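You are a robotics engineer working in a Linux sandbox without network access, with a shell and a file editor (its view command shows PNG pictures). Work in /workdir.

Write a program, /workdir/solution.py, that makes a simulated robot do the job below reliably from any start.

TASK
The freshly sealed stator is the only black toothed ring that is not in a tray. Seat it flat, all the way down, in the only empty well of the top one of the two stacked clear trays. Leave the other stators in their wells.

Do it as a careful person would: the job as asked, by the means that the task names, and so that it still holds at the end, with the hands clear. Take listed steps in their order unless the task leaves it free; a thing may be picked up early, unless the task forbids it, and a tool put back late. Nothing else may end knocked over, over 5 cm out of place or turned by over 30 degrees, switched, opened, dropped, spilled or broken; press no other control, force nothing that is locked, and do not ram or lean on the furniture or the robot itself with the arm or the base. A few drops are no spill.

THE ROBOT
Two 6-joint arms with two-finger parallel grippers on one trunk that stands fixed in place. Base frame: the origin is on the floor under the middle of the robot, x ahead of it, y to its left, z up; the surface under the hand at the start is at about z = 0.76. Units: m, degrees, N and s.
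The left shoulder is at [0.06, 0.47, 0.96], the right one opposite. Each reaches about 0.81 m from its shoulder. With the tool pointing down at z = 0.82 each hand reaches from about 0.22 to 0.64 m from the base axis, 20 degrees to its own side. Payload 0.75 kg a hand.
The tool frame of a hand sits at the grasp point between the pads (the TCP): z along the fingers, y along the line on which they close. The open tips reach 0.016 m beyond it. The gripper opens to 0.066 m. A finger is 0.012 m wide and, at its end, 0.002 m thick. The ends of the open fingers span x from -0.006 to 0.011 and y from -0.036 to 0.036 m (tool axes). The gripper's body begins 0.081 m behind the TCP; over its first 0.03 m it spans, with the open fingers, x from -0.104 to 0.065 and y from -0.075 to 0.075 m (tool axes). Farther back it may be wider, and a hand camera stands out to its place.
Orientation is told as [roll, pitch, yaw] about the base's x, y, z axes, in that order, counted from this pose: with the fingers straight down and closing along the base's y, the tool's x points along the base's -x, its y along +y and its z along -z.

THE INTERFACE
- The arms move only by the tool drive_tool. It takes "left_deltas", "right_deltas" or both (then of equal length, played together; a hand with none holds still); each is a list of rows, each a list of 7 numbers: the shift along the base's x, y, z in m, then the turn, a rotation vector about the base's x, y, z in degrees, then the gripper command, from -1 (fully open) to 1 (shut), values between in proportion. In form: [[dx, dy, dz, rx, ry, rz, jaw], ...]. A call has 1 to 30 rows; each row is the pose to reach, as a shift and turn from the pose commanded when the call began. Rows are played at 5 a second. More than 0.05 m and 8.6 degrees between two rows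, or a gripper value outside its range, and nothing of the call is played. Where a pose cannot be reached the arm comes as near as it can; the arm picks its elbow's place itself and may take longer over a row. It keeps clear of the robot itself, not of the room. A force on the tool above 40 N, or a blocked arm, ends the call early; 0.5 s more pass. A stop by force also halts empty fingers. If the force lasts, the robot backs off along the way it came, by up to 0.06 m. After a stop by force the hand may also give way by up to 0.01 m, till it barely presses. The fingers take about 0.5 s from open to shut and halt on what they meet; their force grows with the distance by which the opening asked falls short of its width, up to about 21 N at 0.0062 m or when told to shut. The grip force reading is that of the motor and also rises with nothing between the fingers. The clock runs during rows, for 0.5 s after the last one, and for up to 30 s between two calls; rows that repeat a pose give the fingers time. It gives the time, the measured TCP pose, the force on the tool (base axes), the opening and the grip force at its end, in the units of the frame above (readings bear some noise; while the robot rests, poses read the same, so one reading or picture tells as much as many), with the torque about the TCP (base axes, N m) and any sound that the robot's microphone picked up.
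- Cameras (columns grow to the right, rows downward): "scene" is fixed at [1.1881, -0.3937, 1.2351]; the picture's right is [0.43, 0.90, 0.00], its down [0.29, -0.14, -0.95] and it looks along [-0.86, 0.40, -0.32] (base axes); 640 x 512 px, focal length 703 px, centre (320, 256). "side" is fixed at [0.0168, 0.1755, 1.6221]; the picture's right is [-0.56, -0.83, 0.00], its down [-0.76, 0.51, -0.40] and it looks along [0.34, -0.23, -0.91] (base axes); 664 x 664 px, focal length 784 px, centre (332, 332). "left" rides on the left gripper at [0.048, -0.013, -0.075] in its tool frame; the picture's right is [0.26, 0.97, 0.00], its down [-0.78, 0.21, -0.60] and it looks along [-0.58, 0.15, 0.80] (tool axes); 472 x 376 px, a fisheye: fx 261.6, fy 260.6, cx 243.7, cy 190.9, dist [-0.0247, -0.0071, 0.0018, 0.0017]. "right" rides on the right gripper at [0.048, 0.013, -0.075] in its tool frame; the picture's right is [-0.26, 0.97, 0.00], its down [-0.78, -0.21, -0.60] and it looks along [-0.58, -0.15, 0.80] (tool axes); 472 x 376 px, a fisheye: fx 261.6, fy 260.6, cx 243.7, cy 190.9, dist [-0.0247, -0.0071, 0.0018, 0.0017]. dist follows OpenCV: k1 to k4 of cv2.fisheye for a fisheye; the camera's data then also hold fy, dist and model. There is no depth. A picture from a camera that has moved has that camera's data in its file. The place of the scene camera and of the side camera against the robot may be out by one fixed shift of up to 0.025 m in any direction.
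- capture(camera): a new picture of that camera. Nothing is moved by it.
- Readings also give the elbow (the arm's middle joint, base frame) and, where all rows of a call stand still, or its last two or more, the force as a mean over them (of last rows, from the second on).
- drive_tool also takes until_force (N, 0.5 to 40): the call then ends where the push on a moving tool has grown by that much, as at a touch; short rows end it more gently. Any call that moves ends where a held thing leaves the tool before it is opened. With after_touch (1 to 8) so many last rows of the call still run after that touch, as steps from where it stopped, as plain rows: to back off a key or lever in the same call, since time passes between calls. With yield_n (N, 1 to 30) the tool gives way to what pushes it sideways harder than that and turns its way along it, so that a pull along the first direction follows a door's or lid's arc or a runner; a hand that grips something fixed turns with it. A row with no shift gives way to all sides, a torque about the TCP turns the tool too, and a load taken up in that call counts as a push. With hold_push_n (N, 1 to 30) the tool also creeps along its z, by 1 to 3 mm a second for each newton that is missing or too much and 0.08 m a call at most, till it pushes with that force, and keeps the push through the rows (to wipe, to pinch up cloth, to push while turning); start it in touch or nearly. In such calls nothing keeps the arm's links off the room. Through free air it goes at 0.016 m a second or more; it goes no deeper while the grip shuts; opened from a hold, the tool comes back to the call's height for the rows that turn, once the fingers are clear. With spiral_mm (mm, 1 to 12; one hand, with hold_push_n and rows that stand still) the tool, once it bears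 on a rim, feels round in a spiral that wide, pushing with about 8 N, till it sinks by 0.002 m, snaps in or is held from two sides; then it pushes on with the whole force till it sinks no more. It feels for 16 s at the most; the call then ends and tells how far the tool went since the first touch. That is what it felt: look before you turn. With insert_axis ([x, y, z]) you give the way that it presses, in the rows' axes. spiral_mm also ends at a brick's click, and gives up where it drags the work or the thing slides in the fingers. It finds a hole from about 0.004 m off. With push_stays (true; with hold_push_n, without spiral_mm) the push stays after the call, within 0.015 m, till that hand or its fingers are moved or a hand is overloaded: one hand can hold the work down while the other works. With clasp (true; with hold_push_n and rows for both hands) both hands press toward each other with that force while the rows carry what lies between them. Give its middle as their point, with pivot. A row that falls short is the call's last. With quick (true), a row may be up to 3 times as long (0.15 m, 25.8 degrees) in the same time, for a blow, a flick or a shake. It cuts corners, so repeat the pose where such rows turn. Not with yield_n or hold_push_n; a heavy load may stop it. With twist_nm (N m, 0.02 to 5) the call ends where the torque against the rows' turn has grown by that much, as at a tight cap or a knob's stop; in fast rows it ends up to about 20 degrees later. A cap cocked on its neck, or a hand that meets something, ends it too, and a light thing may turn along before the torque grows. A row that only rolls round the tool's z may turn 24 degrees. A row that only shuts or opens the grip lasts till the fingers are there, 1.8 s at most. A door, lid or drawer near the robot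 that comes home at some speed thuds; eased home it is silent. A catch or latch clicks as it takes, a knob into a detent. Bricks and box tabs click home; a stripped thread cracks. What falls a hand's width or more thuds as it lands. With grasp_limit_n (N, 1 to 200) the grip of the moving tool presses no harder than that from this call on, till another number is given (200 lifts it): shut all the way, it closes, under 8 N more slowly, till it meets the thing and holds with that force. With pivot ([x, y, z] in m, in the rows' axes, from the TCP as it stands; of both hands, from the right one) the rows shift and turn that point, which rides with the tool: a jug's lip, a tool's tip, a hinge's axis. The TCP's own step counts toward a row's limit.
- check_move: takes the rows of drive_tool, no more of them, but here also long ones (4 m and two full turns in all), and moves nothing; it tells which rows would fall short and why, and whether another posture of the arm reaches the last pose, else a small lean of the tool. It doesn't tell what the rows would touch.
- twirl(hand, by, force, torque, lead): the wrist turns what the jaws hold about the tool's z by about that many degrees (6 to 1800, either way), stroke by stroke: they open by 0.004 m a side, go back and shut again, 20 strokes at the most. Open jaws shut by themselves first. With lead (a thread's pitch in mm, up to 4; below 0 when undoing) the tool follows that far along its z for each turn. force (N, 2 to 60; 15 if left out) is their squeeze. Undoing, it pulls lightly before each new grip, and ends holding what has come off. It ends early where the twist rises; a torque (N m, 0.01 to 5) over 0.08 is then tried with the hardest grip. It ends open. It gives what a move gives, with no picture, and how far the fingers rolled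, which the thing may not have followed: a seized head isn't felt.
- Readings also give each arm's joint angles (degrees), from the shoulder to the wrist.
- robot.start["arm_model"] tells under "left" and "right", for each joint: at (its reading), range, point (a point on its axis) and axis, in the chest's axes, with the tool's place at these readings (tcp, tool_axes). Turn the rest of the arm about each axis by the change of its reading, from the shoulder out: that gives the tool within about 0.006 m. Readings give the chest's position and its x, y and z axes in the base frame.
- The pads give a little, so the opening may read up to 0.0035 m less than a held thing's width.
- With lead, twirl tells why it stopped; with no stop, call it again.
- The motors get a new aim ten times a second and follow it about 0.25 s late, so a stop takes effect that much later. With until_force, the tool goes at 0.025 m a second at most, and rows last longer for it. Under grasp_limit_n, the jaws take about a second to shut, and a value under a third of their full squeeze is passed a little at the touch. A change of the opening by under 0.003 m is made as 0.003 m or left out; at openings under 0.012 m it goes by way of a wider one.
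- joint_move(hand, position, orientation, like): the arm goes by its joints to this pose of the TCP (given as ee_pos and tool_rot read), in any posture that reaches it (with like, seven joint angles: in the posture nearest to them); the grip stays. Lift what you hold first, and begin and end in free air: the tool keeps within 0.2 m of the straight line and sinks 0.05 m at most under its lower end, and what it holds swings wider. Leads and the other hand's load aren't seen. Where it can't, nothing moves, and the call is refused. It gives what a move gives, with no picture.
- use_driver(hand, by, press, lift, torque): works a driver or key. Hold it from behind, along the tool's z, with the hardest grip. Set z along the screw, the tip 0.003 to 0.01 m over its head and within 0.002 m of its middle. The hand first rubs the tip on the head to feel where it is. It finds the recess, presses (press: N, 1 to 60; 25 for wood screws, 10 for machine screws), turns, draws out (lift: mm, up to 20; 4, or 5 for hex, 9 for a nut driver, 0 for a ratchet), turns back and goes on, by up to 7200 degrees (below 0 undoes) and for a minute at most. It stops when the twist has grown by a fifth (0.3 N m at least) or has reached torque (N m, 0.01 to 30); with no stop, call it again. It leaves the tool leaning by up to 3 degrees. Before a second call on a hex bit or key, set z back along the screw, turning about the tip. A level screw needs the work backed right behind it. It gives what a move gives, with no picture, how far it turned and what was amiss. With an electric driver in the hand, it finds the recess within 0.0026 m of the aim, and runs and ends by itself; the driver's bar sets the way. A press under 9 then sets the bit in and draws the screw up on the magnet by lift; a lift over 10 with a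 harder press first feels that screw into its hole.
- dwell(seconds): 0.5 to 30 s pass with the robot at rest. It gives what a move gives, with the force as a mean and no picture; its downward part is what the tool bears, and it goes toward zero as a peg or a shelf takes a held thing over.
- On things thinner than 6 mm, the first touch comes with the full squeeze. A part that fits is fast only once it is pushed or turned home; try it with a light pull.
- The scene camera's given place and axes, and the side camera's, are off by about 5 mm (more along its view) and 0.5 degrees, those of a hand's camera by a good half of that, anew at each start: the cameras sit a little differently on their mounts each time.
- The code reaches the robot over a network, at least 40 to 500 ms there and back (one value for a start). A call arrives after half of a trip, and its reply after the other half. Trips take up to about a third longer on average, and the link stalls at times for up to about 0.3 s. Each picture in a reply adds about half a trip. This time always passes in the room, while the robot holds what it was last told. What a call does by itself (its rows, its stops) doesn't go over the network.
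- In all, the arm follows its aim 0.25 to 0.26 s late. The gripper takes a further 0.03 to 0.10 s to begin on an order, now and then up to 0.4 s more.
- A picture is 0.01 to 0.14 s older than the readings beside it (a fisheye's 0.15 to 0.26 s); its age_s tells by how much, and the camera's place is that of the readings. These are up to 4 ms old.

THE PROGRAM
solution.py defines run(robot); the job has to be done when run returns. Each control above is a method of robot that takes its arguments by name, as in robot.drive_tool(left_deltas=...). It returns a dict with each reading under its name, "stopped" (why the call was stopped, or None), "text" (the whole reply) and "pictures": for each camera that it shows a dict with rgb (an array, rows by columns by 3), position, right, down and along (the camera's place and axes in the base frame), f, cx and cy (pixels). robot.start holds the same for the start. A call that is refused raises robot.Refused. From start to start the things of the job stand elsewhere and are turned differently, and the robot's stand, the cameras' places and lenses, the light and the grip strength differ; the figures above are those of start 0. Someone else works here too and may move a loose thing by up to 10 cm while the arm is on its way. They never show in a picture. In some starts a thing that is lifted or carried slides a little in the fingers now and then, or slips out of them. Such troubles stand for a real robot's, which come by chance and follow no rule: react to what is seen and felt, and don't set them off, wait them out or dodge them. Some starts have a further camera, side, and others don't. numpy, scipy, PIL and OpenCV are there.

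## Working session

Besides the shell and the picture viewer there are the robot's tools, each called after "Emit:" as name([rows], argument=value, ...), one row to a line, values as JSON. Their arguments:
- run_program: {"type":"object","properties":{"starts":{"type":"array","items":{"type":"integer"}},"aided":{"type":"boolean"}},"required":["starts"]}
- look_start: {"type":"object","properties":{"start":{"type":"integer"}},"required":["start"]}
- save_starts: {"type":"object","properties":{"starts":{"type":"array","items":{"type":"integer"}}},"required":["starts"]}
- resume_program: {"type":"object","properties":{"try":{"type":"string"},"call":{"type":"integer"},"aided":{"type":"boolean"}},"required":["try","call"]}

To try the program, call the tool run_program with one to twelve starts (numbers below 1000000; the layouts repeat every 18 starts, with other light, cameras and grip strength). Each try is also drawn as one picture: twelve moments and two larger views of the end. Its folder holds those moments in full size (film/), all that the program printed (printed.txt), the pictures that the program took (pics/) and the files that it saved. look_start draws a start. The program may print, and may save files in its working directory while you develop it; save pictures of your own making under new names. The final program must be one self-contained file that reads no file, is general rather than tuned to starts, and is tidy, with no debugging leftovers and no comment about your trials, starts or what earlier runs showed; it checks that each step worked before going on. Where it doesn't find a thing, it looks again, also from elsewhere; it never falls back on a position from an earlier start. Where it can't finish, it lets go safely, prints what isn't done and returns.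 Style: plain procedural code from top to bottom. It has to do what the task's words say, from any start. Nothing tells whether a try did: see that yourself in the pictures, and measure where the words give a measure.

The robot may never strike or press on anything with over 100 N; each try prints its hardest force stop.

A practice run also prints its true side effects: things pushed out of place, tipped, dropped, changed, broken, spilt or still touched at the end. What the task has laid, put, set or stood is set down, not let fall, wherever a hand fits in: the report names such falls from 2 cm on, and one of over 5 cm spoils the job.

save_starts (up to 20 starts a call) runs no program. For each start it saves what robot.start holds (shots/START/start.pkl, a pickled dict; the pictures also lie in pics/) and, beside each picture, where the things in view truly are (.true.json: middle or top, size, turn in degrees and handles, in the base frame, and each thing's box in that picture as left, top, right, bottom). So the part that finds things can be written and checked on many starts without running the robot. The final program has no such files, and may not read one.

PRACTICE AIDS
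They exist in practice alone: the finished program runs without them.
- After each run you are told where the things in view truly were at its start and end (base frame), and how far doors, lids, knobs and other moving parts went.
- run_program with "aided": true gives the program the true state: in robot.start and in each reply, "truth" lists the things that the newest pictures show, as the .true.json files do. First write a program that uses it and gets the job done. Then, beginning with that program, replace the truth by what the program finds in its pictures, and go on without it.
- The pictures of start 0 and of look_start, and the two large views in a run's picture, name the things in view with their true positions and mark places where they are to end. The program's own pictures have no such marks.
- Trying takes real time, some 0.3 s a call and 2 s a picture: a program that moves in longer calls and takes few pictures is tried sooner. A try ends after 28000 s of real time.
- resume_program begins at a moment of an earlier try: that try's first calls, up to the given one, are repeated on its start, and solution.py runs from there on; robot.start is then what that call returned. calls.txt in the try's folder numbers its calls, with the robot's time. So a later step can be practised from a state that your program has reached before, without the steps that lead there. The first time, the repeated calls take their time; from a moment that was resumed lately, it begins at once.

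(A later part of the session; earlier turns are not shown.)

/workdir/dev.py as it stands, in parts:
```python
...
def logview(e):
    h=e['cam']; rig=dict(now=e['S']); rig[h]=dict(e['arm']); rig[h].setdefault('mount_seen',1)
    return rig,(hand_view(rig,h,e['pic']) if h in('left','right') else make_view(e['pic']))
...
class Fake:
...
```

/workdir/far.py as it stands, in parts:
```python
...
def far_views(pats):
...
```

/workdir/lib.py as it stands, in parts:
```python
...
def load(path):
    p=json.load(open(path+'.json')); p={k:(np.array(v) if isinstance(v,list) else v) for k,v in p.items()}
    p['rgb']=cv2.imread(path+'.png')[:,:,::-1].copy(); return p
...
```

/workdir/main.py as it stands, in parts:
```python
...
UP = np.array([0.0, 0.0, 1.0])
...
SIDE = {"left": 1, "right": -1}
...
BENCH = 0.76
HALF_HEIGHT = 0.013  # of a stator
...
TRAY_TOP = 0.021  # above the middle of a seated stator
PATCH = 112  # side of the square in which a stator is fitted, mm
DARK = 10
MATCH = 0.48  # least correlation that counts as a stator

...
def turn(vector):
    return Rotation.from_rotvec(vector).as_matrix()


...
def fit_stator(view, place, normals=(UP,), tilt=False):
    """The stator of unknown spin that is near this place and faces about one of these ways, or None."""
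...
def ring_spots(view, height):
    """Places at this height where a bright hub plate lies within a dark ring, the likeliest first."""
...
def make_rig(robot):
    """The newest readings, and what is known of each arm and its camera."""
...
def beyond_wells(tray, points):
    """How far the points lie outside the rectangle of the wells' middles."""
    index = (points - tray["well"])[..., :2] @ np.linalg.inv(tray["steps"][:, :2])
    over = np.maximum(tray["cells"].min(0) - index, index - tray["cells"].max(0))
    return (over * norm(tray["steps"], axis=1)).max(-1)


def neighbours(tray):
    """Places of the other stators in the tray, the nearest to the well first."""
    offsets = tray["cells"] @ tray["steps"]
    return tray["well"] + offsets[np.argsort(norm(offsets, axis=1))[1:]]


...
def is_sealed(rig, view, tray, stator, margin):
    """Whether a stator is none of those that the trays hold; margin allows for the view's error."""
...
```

```bash
cd /workdir; cat trace.py; echo ------; cat plan.py; echo ------; cat exp3.py; echo ------; cat dev.py; echo -----; cat far.py; echo ----; cat a4.py; echo ----; cat a5.py; echo; cat pv.py; ls runs
```

```text
# ======== development trace ========
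import pickle as _pk, time as _time, traceback as _tb
np.set_printoptions(linewidth=200, suppress=True, precision=4)
_LOG = []
_G = {}
def _f(x):
    if isinstance(x, dict) and 'score' in x:
        a = x['axes']; return 'fit(%s n%s yaw %.0f s%.2f c%.2f)' % (np.round(x['place'], 4), np.round(np.degrees(np.arcsin(a[:2, 2])), 1), np.degrees(np.arctan2(a[1, 0], a[0, 0])), x['score'], x['cover'])
    if isinstance(x, dict) and 'well' in x: return 'tray(%s steps %s cells %d n%s)' % (x['well'], np.round(x['steps'][:, :2], 4).tolist(), len(x['cells']), np.round(np.degrees(x['normal'][:2]), 1))
    if isinstance(x, dict) and 'grey' in x: return 'view'
    if isinstance(x, dict) and 'place' in x: return 'held(%s n%s)' % (np.round(x['place'] * 1000, 1), np.round(np.degrees(np.arcsin(x['axes'][:2, 2])), 1))
    if isinstance(x, dict) and 'position' in x: return 'grip(%s lean %.0f)' % (np.round(x['position'] * 1000, 1), np.degrees(np.arccos(-x['axes'][2, 2])))
    if isinstance(x, (tuple, list)): return '[%s]' % ', '.join(_f(y) for y in x) if len(x) < 4 else '%d items' % len(x)
    return str(x)
def _wrap(name, extra=None):
    fn = globals()[name]
    def w(*a, **k):
        r = fn(*a, **k); print('  %s -> %s %s' % (name, _f(r), extra(*a) if extra else '')); return r
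    globals()[name] = w
for _n in ('find_tray', 'find_sealed', 'overlook', 'choose_hand', 'pick_up', 'put_in_well', 'lower', 'spot_beside', 'plan_grip', 'read_tray'): _wrap(_n)
_wrap('follow_tray', lambda v, t: _f(t))
_wrap('held_stator', lambda r, h, held: _f(held) + ' at %s gap %s' % (held_place(r, h, held), finger_gap(r, h)))
_wrap('is_seated', lambda t, s: 'off %s' % np.round((s['place'] - t['well']) * 1000, 1))
_track = track_stator
def track_stator(view, place, axes, tilt=True):
    r = _track(view, place, axes, tilt)
    if tilt and _LOG: _LOG[-1]['fits'].append(r); print('     track', _f(r))
    return r
_play = play_rows
def play_rows(rig, hand, rows):
    r = _play(rig, hand, rows); S = rig['now']
    if S['stopped']:
        import sys
        print('STOP t%.0f in %s/%s at %s F %s: %s' % (S['time'], sys._getframe(1).f_code.co_name, sys._getframe(3).f_code.co_name, S[hand + '_ee_pos'], S[hand + '_force'], S['stopped'][:75]))
    return r
_drive = drive
def drive(rig, hand, position, axes, *a, **k):
    r = _drive(rig, hand, position, axes, *a, **k); S = rig['now']; e = pose_error(rig, hand, position, axes)
    print('      t%.0f %s to %s rot %s err %s %s F %s reach %.3f %s' % (S['time'], hand, position, S[hand + '_tool_rot'], np.round(e[:3] * 1000, 1), np.round(np.degrees(e[3:]), 1), S[hand + '_force'], stretch(rig, hand, position, axes), 'stop' if S['stopped'] else ''))
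    return r
def look(rig, camera):
    reply = rig['robot'].capture(camera=camera); picture = reply['pictures'][camera]
    view = hand_view(rig, camera, picture) if camera in SIDE else make_view(picture)
    import sys
    tag = sys._getframe(1).f_code.co_name
    _LOG.append(dict(tag=tag, cam=camera, pic=picture, truth=reply.get('truth'), fits=[], arm={k: v for k, v in rig.get(camera, {}).items() if k != 'model'},
                     S={k: v for k, v in rig['now'].items() if k not in ('truth', 'arm_model', 'pictures')}))
    t = [t for t in reply.get('truth') or [] if 'sealed' in t['name']]
    print('    #%d look %s %s %s' % (len(_LOG) - 1, camera, tag, 'TRUTH %s yaw %s tilt %s' % (t[0]['centre'], t[0]['yaw'], t[0]['tilt']) if t else ''))
    return view
_run = run
def run(robot):
    import io, contextlib
    _LOG.clear(); buf = io.StringIO(); t0 = _time.process_time()
    try:
        with contextlib.redirect_stdout(buf): _run(robot)
    except Exception:
        buf.write(_tb.format_exc()); raise
    finally:
        _pk.dump(_LOG, open('log.pkl', 'wb')); open('trace.txt', 'w').write(buf.getvalue())
        for line in buf.getvalue().splitlines():
            if not line.startswith(' ') or 'STOP' in line or any(k in line for k in ('pick_up ->', 'is_seated -> True')): print(line[:220])
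        print('cpu %.0f s' % (_time.process_time() - t0))
------
PLAN = {294: [(0, 0.03)], 264: [(-0.01, 0.05)], 374: [(-0.02, 0.065)], 271: [(-0.055, 0.03)], 288: [(-0.09, 0.04)], 267: [(-0.03, 0.08)]}
------

_put = put_in_well
_DROPS = []
def put_in_well(rig, hand, tray, held):
    if not _DROPS: return _put(rig, hand, tray, held)
    d = _DROPS[0]
    _, _, axes = min(headings(rig, hand, held, tray["well"]), key=lambda pose: pose[0] - neighbours_in_view(tray, held, pose[1] + UP * 0.05, pose[2]))
    if not lift(rig, hand, held, tray["well"][2] + 0.06): return True
    if not carry(rig, hand, held, tray["well"] + [d[0], d[1], 0.06], axes, 0.008): return True
    _DROPS.pop(0)
    set_gap(rig, hand, 0.04)
    T = rig["robot"].capture(camera=hand)["truth"]
    print("DROP", d, [(t["centre"], t["tilt"]) for t in T if "sealed" in t["name"]])
    return True
_run0 = run
def run(robot):
    T = [t for t in robot.start["truth"] if "sealed" in t["name"]][0]
    key = int(round(T["centre"][0] * 1000))
    _DROPS[:] = PLAN[key]
    _run0(robot)
------
import pickle, time
exec(open('/workdir/main.py').read())
from montage import montage
import lib
np.set_printoptions(linewidth=200, suppress=True, precision=4)
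def thing(T, n): return [t for t in T if n in t['name']][0]
def logview(e):
    h=e['cam']; rig=dict(now=e['S']); rig[h]=dict(e['arm']); rig[h].setdefault('mount_seen',1)
    return rig,(hand_view(rig,h,e['pic']) if h in('left','right') else make_view(e['pic']))
def loadlog(n): return pickle.load(open(f'/workdir/runs/{n}/log.pkl','rb'))
def overlay(v,fs,g=0.7):
    im=np.ascontiguousarray(lib.gam(v['rgb'][:,:,::-1],g)); a=np.linspace(0,6.283,40)
    for f in fs:
        if not f: continue
        for r,z in ((0.0385,0.013),(0.0135,0.0085)):
            P=f['place']+np.c_[r*np.cos(a),r*np.sin(a),0*a+z]@f['axes'].T
            cv2.polylines(im,[np.int32(pixels(v,P)*16)],True,(0,255,0),1,cv2.LINE_AA,4)
        u=pixels(v,f['place']+f['axes']@[0.033,0,0.013]); cv2.circle(im,tuple(u.astype(int).clip(-999,999)),2,(0,0,255),-1)
        u=pixels(v,f['place']); cv2.putText(im,'%d/%d'%(f.get('score',0)*100,f['place'][2]*1000),tuple((u+[-25,5]).astype(int).clip(-999,999)),0,0.4,(0,255,255))
    return im
class Fake:
    def __init__(s,i): s.start=pickle.load(open(f'/workdir/shots/{i}/start.pkl','rb'))
    def capture(s,camera): return s.start
-----
from dev import *
import glob,re
def vec(s): return np.array([float(x) for x in re.findall(r'-?\d+\.?\d*(?:e-?\d+)?',s)])
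def far_views(pats):
    out=[]
    for d in sorted(sum([glob.glob(f'runs/{p}*') for p in pats],[])):
        L=pickle.load(open(d+'/log.pkl','rb')); lines=open(d+'/trace.txt').read().splitlines()
        tray=None; trays={}; cur=None
        for l in lines:
            m=re.search(r'#(\d+) look',l)
            if m: cur=int(m.group(1)); trays[cur]=tray
            m=re.search(r'tray\(\[(.*?)\] steps (\[\[.*?\]\])',l)
            if m:
                st=np.c_[vec(m.group(2)).reshape(2,2),[0,0]]
                cells=np.round(np.array([[i*0.11,-j*0.12] for i in range(-1,3) for j in range(3)])@np.linalg.inv(st[:,:2]))
                tray=dict(well=vec(m.group(1)),steps=st,cells=cells,normal=UP,hand='right'); trays[cur]=tray
        for i,e in enumerate(L):
            first=e['tag']=='pick_up' and L[i-1]['tag']!='pick_up'
            if e['tag'] in('overlook','find_sealed') or first:
                t=[t for x in L[i:i+1]+L[i::-1] for t in x['truth'] or [] if 'sealed' in t['name']][0]
                out.append((d[5:],i,e,trays[i],t))
    return out
def offsight(v,p,c):
    s=(p-v['position'])/norm(p-v['position']); return norm(np.cross(np.array(c)-v['position'],s))
----
from dev import *
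items=pickle.load(open('tmp/close.pkl','rb'))
def beads(view, stator, u0=0.0205,u1=0.0225,vv=0.0045):
    u,v=np.meshgrid(np.linspace(u0,u1,5),np.linspace(-vv,vv,19))
    out=[]
    for pole in range(8):
        P=stator['place']+np.dstack([u,v,0*u+HUB_TOP])@(stator['axes']@turn(UP*pole*np.pi/4)).T
        g,c=sample(view,P)
        if c.min()>0:
            line=blur(g,1.0); line=line-line.mean(0)
            out.append(line.std()/g.mean())
    return np.array(out)
def chir(view, f):
    patch=cut_patch(view,f['place']); used=patch['clear']>0
    seen=detail(patch['grey'],patch['clear'],0.8)[used]; S=np.zeros((2,8))
    for m in (0,1):
        for k in range(8):
            d=detail(draw_stator(patch,f['place'],f['axes']@turn(UP*k*np.pi/4)@np.diag([1,1-2*m,1])),patch['clear'],0.8)[used]
            S[m,k]=seen@d/norm(seen)/norm(d)
    return S
R=[]
for n,i,e,t in items:
    rig,v=logview(e); f=e['fits'][-1]
    b=beads(v,f); S=chir(v,f)
    R.append((n,i,t['tilt']>90,norm(f['place']-v['position']),f['cover'],len(b),np.median(b),np.percentile(b,70),S[0].max()-S[1].max()))
for lo,hi in ((0,0.115),(0.115,0.14),(0.14,0.17),(0.17,0.3)):
    for fl in (False,True):
        A=np.array([r[3:] for r in R if r[2]==fl and lo<=r[3]<hi])
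        if len(A): print(lo,hi,fl,len(A),'med',np.percentile(A[:,3],[0,5,50,100]).round(3),'p70',np.percentile(A[:,4],[0,5,50,100]).round(3),'chir',np.percentile(A[:,5],[0,5,25,50,100]).round(3))
----
from dev import *
S=Fake(0).start
for h in SIDE:
    m=S['arm_model'][h]; print(h); 
    for k in m: print(' ',k,m[k]) if k not in ('point','at','range') else None
from scipy.optimize import least_squares
def fk(m,q):
    spin,off=np.eye(3),np.zeros(3); pts=[]
    for i,a in zip((0,1,3,4,5,6),q):
        ax,p=np.array(m['axis'][i]),np.array(m['point'][i]); pts.append(spin@p+off)
        l=turn(ax*(a-np.radians(m['at'][i]))); spin,off=spin@l,off+spin@(p-l@p)
    return spin@m['tcp']+off+S['chest position'], spin@np.array(m['tool_axes']).T, np.array(pts)+S['chest position']
def ik(h,p,A):
    m=S['arm_model'][h]; q=np.radians(np.delete(m['at'],2)); p0,A0,_=fk(m,q); rv=Rotation.from_matrix(A@A0.T).as_rotvec()
    for s in np.linspace(0,1,12)[1:]:
        pp,AA=p0+(p-p0)*s,turn(rv*s)@A0
        def f(q): a,b,_=fk(m,q); return np.r_[a-pp,0.2*Rotation.from_matrix(b@AA.T).as_rotvec()]
        q=least_squares(f,q).x
    return np.degrees(q).round(0),norm(f(q)).round(4),fk(m,q)[2][2:5].round(2).tolist()
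print(fk(S['arm_model']['left'],np.radians(np.delete(S['arm_model']['left']['at'],2)))[1])
for h in SIDE:
  for P in ([0.28,0.05,0.92],):
    for roll in (0,90,-90,180):
        z=np.array([0,-SIDE[h],0.]); x=turn(z*np.radians(roll))@-UP; A=np.column_stack([x,np.cross(z,x),z])
        print(h,P,'x',x.round(0),ik(h,np.array(P),A))

import sys,pickle,cv2,numpy as np; from montage import montage; from lib import gam
L=pickle.load(open(f'runs/{sys.argv[1]}/log.pkl','rb'))
sel=eval(sys.argv[2]) if len(sys.argv)>2 else range(len(L))
sel=[i for i in sel if i<len(L)]
cv2.imwrite('tmp/m.png',montage([gam(L[i]['pic']['rgb'][:,:,::-1],0.7)[:376*2] if L[i]['cam'] in('left','right') else cv2.resize(gam(L[i]['pic']['rgb'][:,:,::-1],0.7),(472,376)) for i in sel],int(sys.argv[3]) if len(sys.argv)>3 else 4,float(sys.argv[4]) if len(sys.argv)>4 else 1,['%d %s'%(i,L[i]['tag']) for i in sel]))
002_start2
003_start2
003_start5
004_start0
004_start13
004_start7
005_start13
006_start16
007_start16
008_start0
008_start4
008_start7
009_start1
009_start3
009_start5
009_start6
009_start8
009_start9
010_start10
010_start11
010_start12
010_start14
010_start15
010_start17
011_start1
011_start10
011_start12
011_start14
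011_start6
011_start9
012_start14
012_start3
012_start6
013_start0
013_start1
013_start10
013_start14
013_start17
013_start9
```

View /workdir/start0/pics/000_side.png

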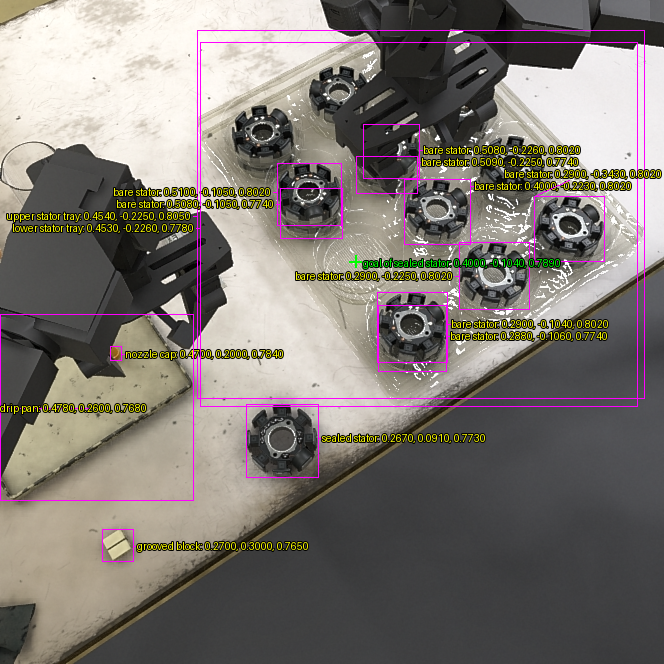

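```bash
cd /workdir; for d in runs/013*; do echo $d; grep -E "DROP|find_sealed|pick_up ->|Done|done|STOP" $d/trace.txt | cut -c1-170; done; ls runs/013_start0; cat runs/013_start0/calls.txt | head -5
```

```text
runs/013_start0
  find_sealed -> fit([0.2753 0.1026 0.7627] n[-0.9 -3.9] yaw -169 s0.92 c0.61) 
  pick_up -> held([ 4.9 24.7 11.7] n[-18.9  -0.5]) 
STOP t34 in drive/move at [0.2877, 0.0832, 0.8789] F [-3.7, -10.2, -2.0]: stopped in row 2 (right hand): the held thing left the tool; the commanded 
  find_sealed -> fit([0.3943 0.0814 0.7697] n[-2.2 -2.7] yaw -33 s0.88 c1.00) 
  pick_up -> None 
  find_sealed -> fit([0.3185 0.1086 0.7664] n[-1.2 -2.8] yaw 144 s0.89 c1.00) 
  pick_up -> held([  3.1 -25.7  10.2] n[-0.7 -1.1]) 
  find_sealed -> fit([0.2986 0.071  0.7694] n[-0.7 -3. ] yaw 146 s0.88 c0.90) 
  pick_up -> held([ 4.  24.8  8.5] n[-13.8  -1.1]) 
DROP (-0.03, 0.08) [([0.402, 0.044, 0.773], 180)]
  find_sealed -> fit([0.4072 0.0519 0.7704] n[-2.9 -3.9] yaw -32 s0.87 c0.98) 
  pick_up -> held([  4.8 -25.9  10.1] n[-18.2   1.2]) 
  find_sealed -> fit([ 0.3999 -0.0992  0.7995] n[-5.  -0.5] yaw -38 s0.77 c0.99) 
Done: the sealed stator lies flat in the well, level with its neighbours.
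runs/013_start1
    #2 look left find_sealed TRUTH [0.294, 0.05, 0.773] yaw 56.0 tilt 0
  find_sealed -> fit([0.2954 0.0635 0.7537] n[-2.7  0.6] yaw -81 s0.78 c1.00) 
  pick_up -> held([ 3.9 25.6 11.3] n[-12.2   0.7]) 
STOP t31 in drive/move at [0.3185, 0.0403, 0.845] F [0.5, 1.0, 0.7]: stopped in row 6 (right hand): the held thing left the tool; the commanded 
    #9 look left find_sealed TRUTH [0.293, 0.049, 0.773] yaw 55.0 tilt 0
  find_sealed -> fit([0.2945 0.0634 0.7545] n[-2.   0.5] yaw -82 s0.78 c1.00) 
  pick_up -> held([ 4.  25.2 12. ] n[-11.7   0.2]) 
DROP (0, 0.03) [([0.45, -0.084, 0.821], 36)]
    #18 look left find_sealed TRUTH [0.45, -0.084, 0.821] yaw -40.0 tilt 36
  find_sealed -> fit([0.6522 0.1392 0.6379] n[-8.3  5.3] yaw 127 s0.55 c0.52) 
STOP t93 in drive/move at [0.6364, 0.1643, 0.7863] F [19.3, -11.4, -1.0]: stopped in row 20 (left hand): the force on the tool passed its limit at 40
STOP t95 in drive/move at [0.6374, 0.1647, 0.7865] F [15.1, -9.7, 1.6]: stopped in row 3 (left hand): the force on the tool passed its limit at 40 
  pick_up -> None 
    #20 look left find_sealed TRUTH [0.45, -0.084, 0.821] yaw -40.0 tilt 36
    #21 look scene find_sealed TRUTH [0.45, -0.084, 0.821] yaw -40.0 tilt 36
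    #22 look side find_sealed TRUTH [0.45, -0.084, 0.821] yaw -40.0 tilt 36
    #23 look left find_sealed TRUTH [0.45, -0.084, 0.821] yaw -40.0 tilt 36
    #24 look right find_sealed TRUTH [0.45, -0.084, 0.821] yaw -40.0 tilt 36
    #25 look left find_sealed TRUTH [0.45, -0.084, 0.821] yaw -40.0 tilt 36
    #26 look right find_sealed TRUTH [0.45, -0.084, 0.821] yaw -40.0 tilt 36
    #27 look left find_sealed TRUTH [0.45, -0.084, 0.821] yaw -40.0 tilt 36
    #28 look right find_sealed TRUTH [0.45, -0.084, 0.821] yaw -40.0 tilt 36
    #29 look left find_sealed TRUTH [0.45, -0.084, 0.821] yaw -40.0 tilt 36
    #30 look right find_sealed TRUTH [0.45, -0.084, 0.821] yaw -40.0 tilt 36
    #31 look left find_sealed TRUTH [0.45, -0.084, 0.821] yaw -40.0 tilt 36
    #32 look right find_sealed TRUTH [0.45, -0.084, 0.821] yaw -40.0 tilt 36
  find_sealed -> None 
Not done: the sealed stator is nowhere to be seen.
runs/013_start10
  find_sealed -> fit([0.3562 0.0665 0.7686] n[-1.2 -1.7] yaw -105 s0.91 c1.00) 
  pick_up -> held([ 5.  25.2 10. ] n[-18.6   0.8]) 
DROP (-0.02, 0.065) [([0.377, 0.073, 0.773], 180)]
  find_sealed -> fit([0.3585 0.0843 0.7705] n[-0.8 -4.4] yaw 92 s0.90 c1.00) 
  pick_up -> held([  2.9 -26.2   9.2] n[ 0.2 -0.4]) 
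    #19 look left find_sealed TRUTH [0.267, 0.029, 0.773] yaw 83.0 tilt 180
  find_sealed -> fit([0.2709 0.0398 0.7588] n[1.7 1.5] yaw -50 s0.78 c1.00) 
  pick_up -> held([ 4.7 25.8 10.3] n[-11.5   0.1]) 
STOP t130 in drive/move at [0.3466, -0.0595, 0.8763] F [0.7, 0.6, -0.5]: stopped in row 13 (right hand): the held thing left the tool; the commanded
  find_sealed -> fit([0.3356 0.0596 0.7703] n[-0.6 -2. ] yaw -90 s0.92 c1.00) 
  pick_up -> held([  5.  -25.3   9.9] n[-15.5   0.3]) 
  find_sealed -> fit([ 0.3995 -0.0948  0.7969] n[-3.3  0.7] yaw -79 s0.82 c1.00) 
Done: the sealed stator lies flat in the well, level with its neighbours.
runs/013_start14
  find_sealed -> fit([0.2515 0.0615 0.7713] n[-0.5 -4.7] yaw 87 s0.86 c0.43) 
  pick_up -> held([ 5.8 25.8 11.8] n[-15.    0.4]) 
DROP (-0.055, 0.03) [([0.344, -0.123, 0.834], 7)]
  find_sealed -> fit([ 0.3379 -0.1151  0.8353] n[ 1.6 -5.6] yaw 79 s0.68 c1.00) 
  pick_up -> held([ 1.9 26.4 12.8] n[-0.4 -0.8]) 
  find_sealed -> fit([ 0.3948 -0.1456  0.8002] n[-2.8 -0.2] yaw 71 s0.78 c0.99) 
Done: the sealed stator lies flat in the well, level with its neighbours.
runs/013_start17
  find_sealed -> fit([0.2764 0.088  0.7707] n[-1.7 -2.9] yaw 31 s0.86 c0.64) 
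  pick_up -> held([ 5.1 25.5 10.5] n[-15.3  -0.4]) 
STOP t32 in drive/move at [0.2958, 0.0698, 0.8702] F [-2.6, -9.2, -1.7]: stopped in row 8 (right hand): the held thing left the tool; the commanded 
  find_sealed -> fit([0.3293 0.0395 0.7712] n[-1.1 -3.6] yaw 50 s0.90 c1.00) 
  pick_up -> held([  4.4 -25.9  12.3] n[-10.4  -0.5]) 
DROP (-0.09, 0.04) [([0.304, -0.058, 0.836], 0)]
    #16 look left find_sealed TRUTH [0.304, -0.058, 0.836] yaw 48.0 tilt 0
    #17 look scene find_sealed TRUTH [0.304, -0.058, 0.836] yaw 48.0 tilt 0
    #18 look side find_sealed TRUTH [0.304, -0.058, 0.836] yaw 48.0 tilt 0
    #19 look left find_sealed TRUTH [0.304, -0.058, 0.836] yaw 48.0 tilt 0
    #20 look right find_sealed TRUTH [0.304, -0.058, 0.836] yaw 48.0 tilt 0
    #21 look left find_sealed TRUTH [0.304, -0.058, 0.836] yaw 48.0 tilt 0
    #22 look right find_sealed TRUTH [0.304, -0.058, 0.836] yaw 48.0 tilt 0
  find_sealed -> fit([ 0.302  -0.0453  0.8313] n[-1.5  0.1] yaw 50 s0.72 c1.00) 
  pick_up -> held([ 2.9 25.6  8.9] n[-2.2 -0.2]) 
  find_sealed -> fit([ 0.3989 -0.093   0.7985] n[-3.5 -1.5] yaw 20 s0.78 c0.98) 
Done: the sealed stator lies flat in the well, level with its neighbours.
runs/013_start9
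  find_sealed -> fit([0.2752 0.1057 0.7587] n[-1.1 -3.4] yaw 91 s0.89 c0.42) 
  pick_up -> held([  6.1 -25.2  12.3] n[-18.1   0.5]) 
DROP (-0.01, 0.05) [([0.396, -0.058, 0.836], 0)]
    #10 look left find_sealed TRUTH [0.396, -0.058, 0.836] yaw -127.0 tilt 0
    #11 look scene find_sealed TRUTH [0.396, -0.058, 0.836] yaw -127.0 tilt 0
  find_sealed -> fit([ 0.3859 -0.0612  0.8185] n[ 0.1 -1.6] yaw -128 s0.61 c1.00) 
  pick_up -> None 
    #14 look left find_sealed TRUTH [0.396, -0.058, 0.836] yaw -127.0 tilt 0
    #15 look scene find_sealed TRUTH [0.396, -0.058, 0.836] yaw -127.0 tilt 0
  find_sealed -> fit([ 0.386  -0.0612  0.8186] n[ 0.2 -1.6] yaw -128 s0.61 c1.00) 
  pick_up -> None 
    #18 look left find_sealed TRUTH [0.396, -0.058, 0.836] yaw -127.0 tilt 0
    #19 look scene find_sealed TRUTH [0.396, -0.058, 0.836] yaw -127.0 tilt 0
  find_sealed -> fit([ 0.3859 -0.0612  0.8185] n[ 0.1 -1.5] yaw -128 s0.61 c1.00) 
  pick_up -> None 
    #22 look left find_sealed TRUTH [0.396, -0.058, 0.836] yaw -127.0 tilt 0
    #23 look scene find_sealed TRUTH [0.396, -0.058, 0.836] yaw -127.0 tilt 0
  find_sealed -> fit([ 0.3852 -0.0611  0.8181] n[ 0.1 -1.4] yaw -128 s0.61 c1.00) 
  pick_up -> None 
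    #26 look left find_sealed TRUTH [0.396, -0.058, 0.836] yaw -127.0 tilt 0
    #27 look scene find_sealed TRUTH [0.396, -0.058, 0.836] yaw -127.0 tilt 0
  find_sealed -> fit([ 0.3854 -0.0612  0.8182] n[ 0.2 -1.5] yaw -128 s0.61 c1.00) 
  pick_up -> held([ 4.  26.2 10.2] n[-8.1 -2.3]) 
  find_sealed -> fit([ 0.4079 -0.1168  0.799 ] n[-2.9  1.1] yaw -169 s0.80 c1.00) 
Done: the sealed stator lies flat in the well, level with its neighbours.
calls.txt
film
film.png
log.pkl
pics
printed.txt
solution.py
trace.txt
1 0.1 s capture
2 8.0 s drive_tool
3 9.3 s drive_tool
4 9.5 s capture
5 17.7 s drive_tool
```

```bash
cd /workdir; python - <<'E'
s=open('main.py').read()
s=s.replace('DARK = 10\n','DARK = 0.85  # most that a stator\'s ring reaches of the grey level round it\n')
open('main.py','w').write(s)
E
cat > a7.py <<'E'
from far import *
import sys
from multiprocessing import Pool
cv2.setNumThreads(1)
TIPPED=[turn(turn(UP*a)[:,0]*np.radians(32))@UP for a in np.radians(range(0,360,45))]
V=far_views(['008','009','010','011','013'])
def work(k):
    n,i,e,tray,t=V[k]
    rig,v=logview(e)
    t0=time.process_time(); out=[]
    spots=[(h,p) for h in (BENCH+HALF_HEIGHT,tray['well'][2]+TRAY_TOP) for p in ring_spots(v,h)]
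    for ps,normals in enumerate(([UP],TIPPED)):
        for h,p in spots:
            f=fit_stator(v,p,normals,True)
            if f: out.append((ps,h,f))
    return n,i,e['tag'],e['cam'],tray,t,dict(position=v['position']),len(spots),out,time.process_time()-t0
if __name__=='__main__':
    print(len(V))
    with Pool(2) as P: R=P.map(work,range(len(V)),1)
    pickle.dump(R,open('tmp/a7.pkl','wb'))
E
time timeout 3000 python a7.py
```

```text
208
Still running in the background as job /tmp/bash_jobs.1000/902637d36714 (pid 3455).
```

```bash
cd /workdir; J=/tmp/bash_jobs.1000/902637d36714; cat $J/rc $J/stdout $J/stderr 2>/dev/null; ls -la tmp/a7.pkl; ps aux | grep a7 | head
```

```text
208
agent     3459  0.0  0.0   7696  3208 ?        S    23:13   0:00 timeout 3000 python a7.py
agent     3491  0.0  0.0   4320  2660 ?        S    23:27   0:00 grep a7ls: cannot access 'tmp/a7.pkl': No such file or directory
```

```bash
cd /workdir; J=/tmp/bash_jobs.1000/902637d36714; for i in $(seq 1 55); do [ -f $J/rc ] && break; sleep 10; done; cat $J/rc $J/stdout $J/stderr 2>/dev/null; ls -la tmp/a7.pkl
```

```text
0
208

real	25m28.843s
user	50m33.707s
sys	0m3.170s
-rw-r--r-- 1 agent agent 899829 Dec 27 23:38 tmp/a7.pkl
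```

```bash
cd /workdir; cat > a8.py <<'E'
from far import *
R=pickle.load(open('tmp/a7.pkl','rb'))
print('time',np.percentile([r[-1] for r in R],[0,50,100]),'spots',np.percentile([r[7] for r in R],[0,50,100]))
S=Fake(0).start
rig=make_rig(Fake(0))
for n,i,tag,cam,tray,t,v,ns,out,dt in R:
    margin={'overlook':0.02,'find_sealed':0.05,'pick_up':0.04}[tag]
    c=np.array(t['centre']); good=[];bad=[]
    for ps,h,f in out:
        ok=is_sealed(rig,v,tray,f,margin)
        true=norm(f['place']-c)<(0.035 if cam in SIDE else 0.06)
        s='p%d h%.2f %s tilt %.0f s%.2f c%.2f'%(ps,h,f['place'].round(3),np.degrees(np.arccos(f['axes'][2,2])),f['score'],f['cover'])
        if true: good.append((f['score'],s+(' ok' if ok else ' REJ'),ps,ok))
        elif ok: bad.append(s)
    odd=abs(c[2]-0.773)>0.005 and abs(c[2]-0.802)>0.005
    if bad or odd or (good and not any(g[3] and g[2]==0 for g in good)):
        print(n,i,tag,cam,c,t['tilt'])
        for g in sorted(good)[::-1][:2]: print('    good',g[1])
        for b in bad: print('    BAD',b)
E
python a8.py
```

```text
time [ 0.1778 18.3122 36.746 ] spots [ 0. 13. 24.]
008_start4 37 overlook right [ 0.406 -0.055  0.802] 0
    good p0 h0.77 [ 0.407 -0.044  0.797] tilt 3 s0.78 c1.00 ok
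    good p0 h0.82 [ 0.407 -0.044  0.797] tilt 3 s0.78 c1.00 ok
    BAD p0 h0.77 [ 0.18  -0.239  0.849] tilt 27 s0.49 c0.34
009_start3 8 find_sealed left [0.299 0.066 0.773] 0
    good p0 h0.82 [0.3   0.069 0.768] tilt 2 s0.84 c1.00 ok
    good p0 h0.77 [0.3   0.068 0.767] tilt 2 s0.84 c1.00 ok
    BAD p1 h0.77 [0.592 0.576 0.837] tilt 34 s0.62 c0.33
009_start8 21 overlook right [0.333 0.047 0.773] 0
    good p0 h0.82 [0.325 0.055 0.77 ] tilt 4 s0.90 c0.73 ok
    good p1 h0.77 [0.325 0.055 0.77 ] tilt 5 s0.90 c0.73 ok
    BAD p1 h0.82 [0.319 0.037 0.808] tilt 22 s0.60 c0.62
011_start10 1 overlook right [0.374 0.058 0.773] 0
    good p0 h0.82 [0.353 0.068 0.769] tilt 3 s0.91 c1.00 ok
    good p1 h0.77 [0.353 0.069 0.768] tilt 4 s0.90 c1.00 ok
    BAD p1 h0.77 [ 0.441 -0.373  0.752] tilt 17 s0.64 c0.43
013_start0 8 pick_up left [0.387 0.074 0.773] 0
    good p0 h0.77 [0.387 0.061 0.776] tilt 5 s0.87 c1.00 ok
    good p1 h0.77 [0.387 0.061 0.775] tilt 6 s0.85 c1.00 ok
    BAD p1 h0.82 [0.596 0.341 0.861] tilt 27 s0.50 c0.51
013_start1 2 find_sealed left [0.294 0.05  0.773] 0
    good p0 h0.77 [0.295 0.064 0.754] tilt 3 s0.78 c1.00 ok
    good p1 h0.77 [0.296 0.063 0.753] tilt 3 s0.78 c1.00 ok
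    BAD p0 h0.77 [ 0.309 -0.032  0.832] tilt 8 s0.60 c0.32
013_start1 17 overlook right [ 0.45  -0.084  0.821] 36
    good p1 h0.82 [ 0.453 -0.082  0.82 ] tilt 35 s0.76 c0.92 ok
    good p0 h0.82 [ 0.453 -0.082  0.819] tilt 36 s0.76 c0.92 ok
013_start1 18 find_sealed left [ 0.45  -0.084  0.821] 36
013_start1 19 overlook right [ 0.45  -0.084  0.821] 36
    good p0 h0.82 [ 0.454 -0.081  0.82 ] tilt 35 s0.77 c0.90 ok
    good p1 h0.82 [ 0.454 -0.081  0.82 ] tilt 35 s0.77 c0.90 ok
013_start1 20 find_sealed left [ 0.45  -0.084  0.821] 36
013_start1 21 find_sealed scene [ 0.45  -0.084  0.821] 36
    good p1 h0.77 [ 0.455 -0.087  0.811] tilt 35 s0.58 c1.00 ok
013_start1 22 find_sealed side [ 0.45  -0.084  0.821] 36
013_start1 23 find_sealed left [ 0.45  -0.084  0.821] 36
013_start1 24 find_sealed right [ 0.45  -0.084  0.821] 36
    good p1 h0.82 [ 0.452 -0.08   0.821] tilt 36 s0.76 c0.76 REJ
    good p1 h0.77 [ 0.451 -0.08   0.823] tilt 38 s0.72 c0.76 REJ
013_start1 25 find_sealed left [ 0.45  -0.084  0.821] 36
013_start1 26 find_sealed right [ 0.45  -0.084  0.821] 36
013_start1 27 find_sealed left [ 0.45  -0.084  0.821] 36
013_start1 28 find_sealed right [ 0.45  -0.084  0.821] 36
    good p0 h0.82 [ 0.453 -0.082  0.817] tilt 34 s0.74 c0.81 ok
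    good p1 h0.82 [ 0.453 -0.083  0.817] tilt 33 s0.74 c0.80 ok
013_start1 29 find_sealed left [ 0.45  -0.084  0.821] 36
013_start1 30 find_sealed right [ 0.45  -0.084  0.821] 36
    good p0 h0.82 [ 0.444 -0.085  0.82 ] tilt 34 s0.80 c0.99 ok
    good p1 h0.82 [ 0.444 -0.085  0.82 ] tilt 33 s0.80 c0.99 ok
013_start1 31 find_sealed left [ 0.45  -0.084  0.821] 36
013_start1 32 find_sealed right [ 0.45  -0.084  0.821] 36
013_start14 9 overlook right [ 0.344 -0.123  0.834] 7
    good p1 h0.82 [ 0.337 -0.114  0.836] tilt 6 s0.67 c1.00 ok
    good p0 h0.82 [ 0.337 -0.114  0.835] tilt 6 s0.67 c1.00 ok
013_start14 10 pick_up right [ 0.344 -0.123  0.834] 7
    good p0 h0.82 [ 0.341 -0.117  0.835] tilt 6 s0.69 c0.99 ok
    good p1 h0.82 [ 0.341 -0.117  0.835] tilt 7 s0.69 c0.99 ok
013_start17 15 overlook right [ 0.304 -0.058  0.836] 0
    good p1 h0.82 [ 0.3   -0.051  0.832] tilt 3 s0.64 c0.94 ok
    good p0 h0.82 [ 0.3   -0.051  0.832] tilt 6 s0.56 c0.94 ok
013_start17 16 find_sealed left [ 0.304 -0.058  0.836] 0
013_start17 17 find_sealed scene [ 0.304 -0.058  0.836] 0
013_start17 18 find_sealed side [ 0.304 -0.058  0.836] 0
    good p0 h0.82 [ 0.3   -0.07   0.819] tilt 6 s0.64 c1.00 REJ
    good p0 h0.77 [ 0.3   -0.07   0.818] tilt 6 s0.64 c1.00 REJ
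013_start17 19 find_sealed left [ 0.304 -0.058  0.836] 0
013_start17 20 find_sealed right [ 0.304 -0.058  0.836] 0
    good p0 h0.82 [ 0.3   -0.049  0.836] tilt 2 s0.67 c0.95 ok
    good p1 h0.82 [ 0.3   -0.047  0.832] tilt 5 s0.66 c0.97 ok
013_start17 21 find_sealed left [ 0.304 -0.058  0.836] 0
    good p0 h0.82 [ 0.292 -0.055  0.834] tilt 6 s0.65 c0.79 REJ
    good p1 h0.82 [ 0.292 -0.055  0.834] tilt 5 s0.65 c0.79 REJ
013_start17 22 find_sealed right [ 0.304 -0.058  0.836] 0
    good p1 h0.82 [ 0.302 -0.045  0.831] tilt 2 s0.72 c1.00 ok
    good p0 h0.82 [ 0.302 -0.045  0.831] tilt 1 s0.71 c1.00 ok
013_start17 23 pick_up right [ 0.304 -0.058  0.836] 0
    good p0 h0.82 [ 0.302 -0.049  0.833] tilt 2 s0.69 c1.00 ok
    good p1 h0.82 [ 0.302 -0.049  0.833] tilt 3 s0.66 c1.00 ok
013_start9 9 overlook right [ 0.396 -0.058  0.836] 0
    good p0 h0.82 [ 0.405 -0.066  0.834] tilt 6 s0.73 c0.74 ok
    good p1 h0.82 [ 0.407 -0.065  0.831] tilt 11 s0.60 c0.73 ok
013_start9 10 find_sealed left [ 0.396 -0.058  0.836] 0
013_start9 11 find_sealed scene [ 0.396 -0.058  0.836] 0
    good p0 h0.82 [ 0.384 -0.061  0.818] tilt 3 s0.57 c1.00 ok
013_start9 12 pick_up right [ 0.396 -0.058  0.836] 0
    good p1 h0.82 [ 0.402 -0.066  0.834] tilt 4 s0.76 c0.98 ok
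    good p0 h0.82 [ 0.402 -0.066  0.834] tilt 3 s0.76 c0.98 ok
013_start9 13 overlook right [ 0.396 -0.058  0.836] 0
    good p0 h0.82 [ 0.405 -0.067  0.835] tilt 6 s0.73 c0.72 ok
    good p1 h0.82 [ 0.406 -0.066  0.833] tilt 10 s0.64 c0.72 ok
013_start9 14 find_sealed left [ 0.396 -0.058  0.836] 0
013_start9 15 find_sealed scene [ 0.396 -0.058  0.836] 0
    good p0 h0.82 [ 0.384 -0.061  0.818] tilt 3 s0.57 c1.00 ok
013_start9 16 pick_up right [ 0.396 -0.058  0.836] 0
    good p0 h0.82 [ 0.402 -0.066  0.834] tilt 3 s0.76 c0.98 ok
    good p1 h0.82 [ 0.402 -0.066  0.834] tilt 4 s0.76 c0.98 ok
013_start9 17 overlook right [ 0.396 -0.058  0.836] 0
    good p0 h0.82 [ 0.405 -0.068  0.833] tilt 6 s0.73 c0.76 ok
    good p1 h0.82 [ 0.406 -0.066  0.831] tilt 10 s0.61 c0.75 ok
013_start9 18 find_sealed left [ 0.396 -0.058  0.836] 0
013_start9 19 find_sealed scene [ 0.396 -0.058  0.836] 0
    good p0 h0.82 [ 0.385 -0.061  0.819] tilt 3 s0.58 c1.00 ok
013_start9 20 pick_up right [ 0.396 -0.058  0.836] 0
    good p1 h0.82 [ 0.402 -0.066  0.834] tilt 4 s0.76 c0.96 ok
    good p0 h0.82 [ 0.402 -0.066  0.834] tilt 3 s0.75 c0.96 ok
013_start9 21 overlook right [ 0.396 -0.058  0.836] 0
    good p0 h0.82 [ 0.405 -0.068  0.834] tilt 6 s0.73 c0.75 ok
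    good p1 h0.82 [ 0.406 -0.067  0.831] tilt 8 s0.64 c0.74 ok
013_start9 22 find_sealed left [ 0.396 -0.058  0.836] 0
013_start9 23 find_sealed scene [ 0.396 -0.058  0.836] 0
    good p0 h0.82 [ 0.385 -0.061  0.818] tilt 3 s0.57 c1.00 ok
013_start9 24 pick_up right [ 0.396 -0.058  0.836] 0
    good p1 h0.82 [ 0.402 -0.067  0.834] tilt 4 s0.76 c0.97 ok
    good p0 h0.82 [ 0.402 -0.066  0.834] tilt 3 s0.76 c0.96 ok
013_start9 25 overlook right [ 0.396 -0.058  0.836] 0
    good p0 h0.82 [ 0.405 -0.068  0.834] tilt 6 s0.73 c0.75 ok
    good p1 h0.82 [ 0.406 -0.067  0.832] tilt 10 s0.61 c0.74 ok
013_start9 26 find_sealed left [ 0.396 -0.058  0.836] 0
013_start9 27 find_sealed scene [ 0.396 -0.058  0.836] 0
    good p0 h0.82 [ 0.384 -0.061  0.818] tilt 3 s0.57 c1.00 ok
013_start9 28 pick_up right [ 0.396 -0.058  0.836] 0
    good p1 h0.82 [ 0.402 -0.066  0.834] tilt 5 s0.76 c0.97 ok
    good p0 h0.82 [ 0.402 -0.066  0.834] tilt 3 s0.76 c0.97 ok
013_start9 37 overlook right [ 0.398 -0.106  0.802] 0
    good p0 h0.77 [ 0.408 -0.118  0.799] tilt 3 s0.80 c1.00 ok
    good p0 h0.82 [ 0.408 -0.118  0.799] tilt 3 s0.80 c1.00 ok
    BAD p0 h0.77 [ 0.166 -0.317  0.829] tilt 18 s0.54 c0.34
```

```bash
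cd /workdir; cat > a9.py <<'E'
from far import *
from collections import defaultdict
R=pickle.load(open('tmp/a7.pkl','rb'))
D=defaultdict(list); G=defaultdict(list)
for n,i,tag,cam,tray,t,v,ns,out,dt in R:
    c=np.array(t['centre'])
    for ps,h,f in out:
        if ps or f['score']<0.9-0.4*f['cover']: continue
        p=f['place']
        if norm(p-c)<0.04:
            G[tag,cam].append((p[2]-c[2],norm((p-c)[:2]),f['cover'])); continue
        sight=(p-v['position'])/norm(p-v['position'])
        off=norm(np.cross(neighbours(tray)-p,sight),axis=1).min()
        D[tag,cam].append((off,p[2]-tray['well'][2],beyond_wells(tray,p),f['cover'],f['score']))
for k,A in D.items():
    A=np.array(A)
    for lo,hi in ((0.3,0.65),(0.65,1.1)):
        B=A[(A[:,3]>lo)&(A[:,3]<=hi)]
        if len(B): print(k,lo,len(B),'off',np.percentile(B[:,0],[50,99,100]).round(3),'h',np.percentile(B[:,1],[0,1,50,99,100]).round(3),'beyond',B[:,2].max().round(3))
for k,A in G.items():
    A=np.array(A); print('true',k,len(A),'dz',np.percentile(A[:,0],[0,50,100]).round(3),'dxy',np.percentile(A[:,1],[50,100]).round(3))
E
python a9.py
```

```text
('overlook', 'right') 0.3 100 off [0.003 0.019 0.019] h [-0.033 -0.028 -0.009  0.016  0.017] beyond 0.037
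('overlook', 'right') 0.65 1094 off [0.002 0.009 0.012] h [-0.015 -0.013 -0.003  0.006  0.013] beyond 0.012
('pick_up', 'right') 0.3 6 off [0.004 0.006 0.006] h [-0.012 -0.012 -0.008 -0.001 -0.001] beyond 0.019
('pick_up', 'right') 0.65 44 off [0.004 0.013 0.013] h [-0.005 -0.005 -0.     0.004  0.004] beyond 0.017
('find_sealed', 'scene') 0.3 9 off [0.007 0.02  0.02 ] h [-0.008 -0.008 -0.005 -0.004 -0.004] beyond 0.01
('find_sealed', 'scene') 0.65 72 off [0.007 0.02  0.02 ] h [-0.015 -0.015 -0.002  0.014  0.018] beyond 0.029
('find_sealed', 'side') 0.65 14 off [0.014 0.029 0.029] h [-0.02  -0.019 -0.     0.014  0.014] beyond 0.024
('find_sealed', 'left') 0.3 1 off [0.025 0.025 0.025] h [-0.005 -0.005 -0.005 -0.005 -0.005] beyond -0.084
('find_sealed', 'left') 0.65 7 off [0.019 0.021 0.021] h [-0.018 -0.018 -0.016  0.01   0.01 ] beyond 0.015
('find_sealed', 'right') 0.65 77 off [0.004 0.012 0.012] h [-0.015 -0.012 -0.004  0.007  0.007] beyond 0.018
true ('overlook', 'right') 143 dz [-0.009 -0.002  0.009] dxy [0.011 0.023]
true ('pick_up', 'right') 52 dz [-0.007 -0.001  0.006] dxy [0.007 0.021]
true ('find_sealed', 'left') 22 dz [-0.021 -0.012  0.006] dxy [0.013 0.029]
true ('pick_up', 'left') 16 dz [-0.005 -0.002  0.003] dxy [0.005 0.014]
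true ('find_sealed', 'right') 5 dz [-0.005 -0.003  0.   ] dxy [0.006 0.013]
true ('find_sealed', 'side') 2 dz [-0.018 -0.017 -0.017] dxy [0.012 0.012]
true ('find_sealed', 'scene') 5 dz [-0.018 -0.018 -0.017] dxy [0.012 0.013]
```

```bash
cd /workdir; time python a4.py; python a5.py | tail -9
```

```text
0 0.115 False 70 med [0.032 0.058 0.137 0.233] p70 [0.081 0.088 0.172 0.259] chir [-0.006  0.004  0.008  0.015  0.036]
0 0.115 True 3 med [0.016 0.016 0.021 0.056] p70 [0.032 0.033 0.037 0.109] chir [-0.027 -0.026 -0.022 -0.017 -0.001]
0.115 0.14 False 69 med [0.081 0.093 0.138 0.196] p70 [0.101 0.114 0.166 0.226] chir [-0.011  0.009  0.016  0.021  0.036]
0.115 0.14 True 3 med [0.018 0.019 0.025 0.033] p70 [0.033 0.034 0.046 0.047] chir [-0.033 -0.032 -0.029 -0.026 -0.025]
0.14 0.17 False 57 med [0.093 0.101 0.136 0.19 ] p70 [0.114 0.123 0.159 0.202] chir [0.006 0.009 0.013 0.017 0.035]
0.14 0.17 True 3 med [0.017 0.018 0.024 0.032] p70 [0.045 0.046 0.049 0.068] chir [-0.032 -0.032 -0.031 -0.03  -0.015]
0.17 0.3 False 71 med [0.079 0.084 0.112 0.152] p70 [0.084 0.094 0.127 0.169] chir [-0.002  0.002  0.011  0.014  0.031]
0.17 0.3 True 3 med [0.037 0.038 0.056 0.058] p70 [0.049 0.054 0.099 0.1  ] chir [-0.028 -0.027 -0.022 -0.017 -0.012]
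 [ 0.0083  0.0074 -0.9999]]
left [0.28, 0.05, 0.92] x [ 0.  0. -1.] (array([  45.,   28.,  129.,  133.,   74., -163.]), np.float64(0.0), [[0.2, 0.33, 1.2], [0.25, 0.28, 1.01], [0.28, 0.25, 0.92]])
left [0.28, 0.05, 0.92] x [ 1.  0. -0.] (array([ 45.,  28., 129., 133.,  74., 107.]), np.float64(0.0), [[0.2, 0.33, 1.2], [0.25, 0.28, 1.01], [0.28, 0.25, 0.92]])
left [0.28, 0.05, 0.92] x [-1.  0. -0.] (array([ 45.,  28., 129., 133.,  74., -73.]), np.float64(0.0), [[0.2, 0.33, 1.2], [0.25, 0.28, 1.01], [0.28, 0.25, 0.92]])
left [0.28, 0.05, 0.92] x [0. 0. 1.] (array([ 45.,  28., 129., 133.,  74.,  17.]), np.float64(0.0), [[0.2, 0.33, 1.2], [0.25, 0.28, 1.01], [0.28, 0.25, 0.92]])
right [0.28, 0.05, 0.92] x [ 0.  0. -1.] (array([  56.,   35.,  111.,  140.,   63., -159.]), np.float64(0.0), [[0.19, -0.29, 1.17], [0.25, -0.2, 1.0], [0.28, -0.15, 0.92]])
right [0.28, 0.05, 0.92] x [-1.  0. -0.] (array([ 56.,  35., 111., 140.,  63., -69.]), np.float64(0.0), [[0.19, -0.29, 1.17], [0.25, -0.2, 1.0], [0.28, -0.15, 0.92]])
right [0.28, 0.05, 0.92] x [ 1.  0. -0.] (array([ 56.,  35., 111., 141.,  63., 111.]), np.float64(0.0), [[0.19, -0.29, 1.17], [0.25, -0.2, 1.0], [0.28, -0.15, 0.92]])
right [0.28, 0.05, 0.92] x [-0.  0.  1.] (array([ 56.,  35., 111., 141.,  63.,  21.]), np.float64(0.0), [[0.19, -0.29, 1.17], [0.25, -0.2, 1.0], [0.28, -0.15, 0.92]])
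real	0m9.832s
user	0m9.594s
sys	0m0.436s
```

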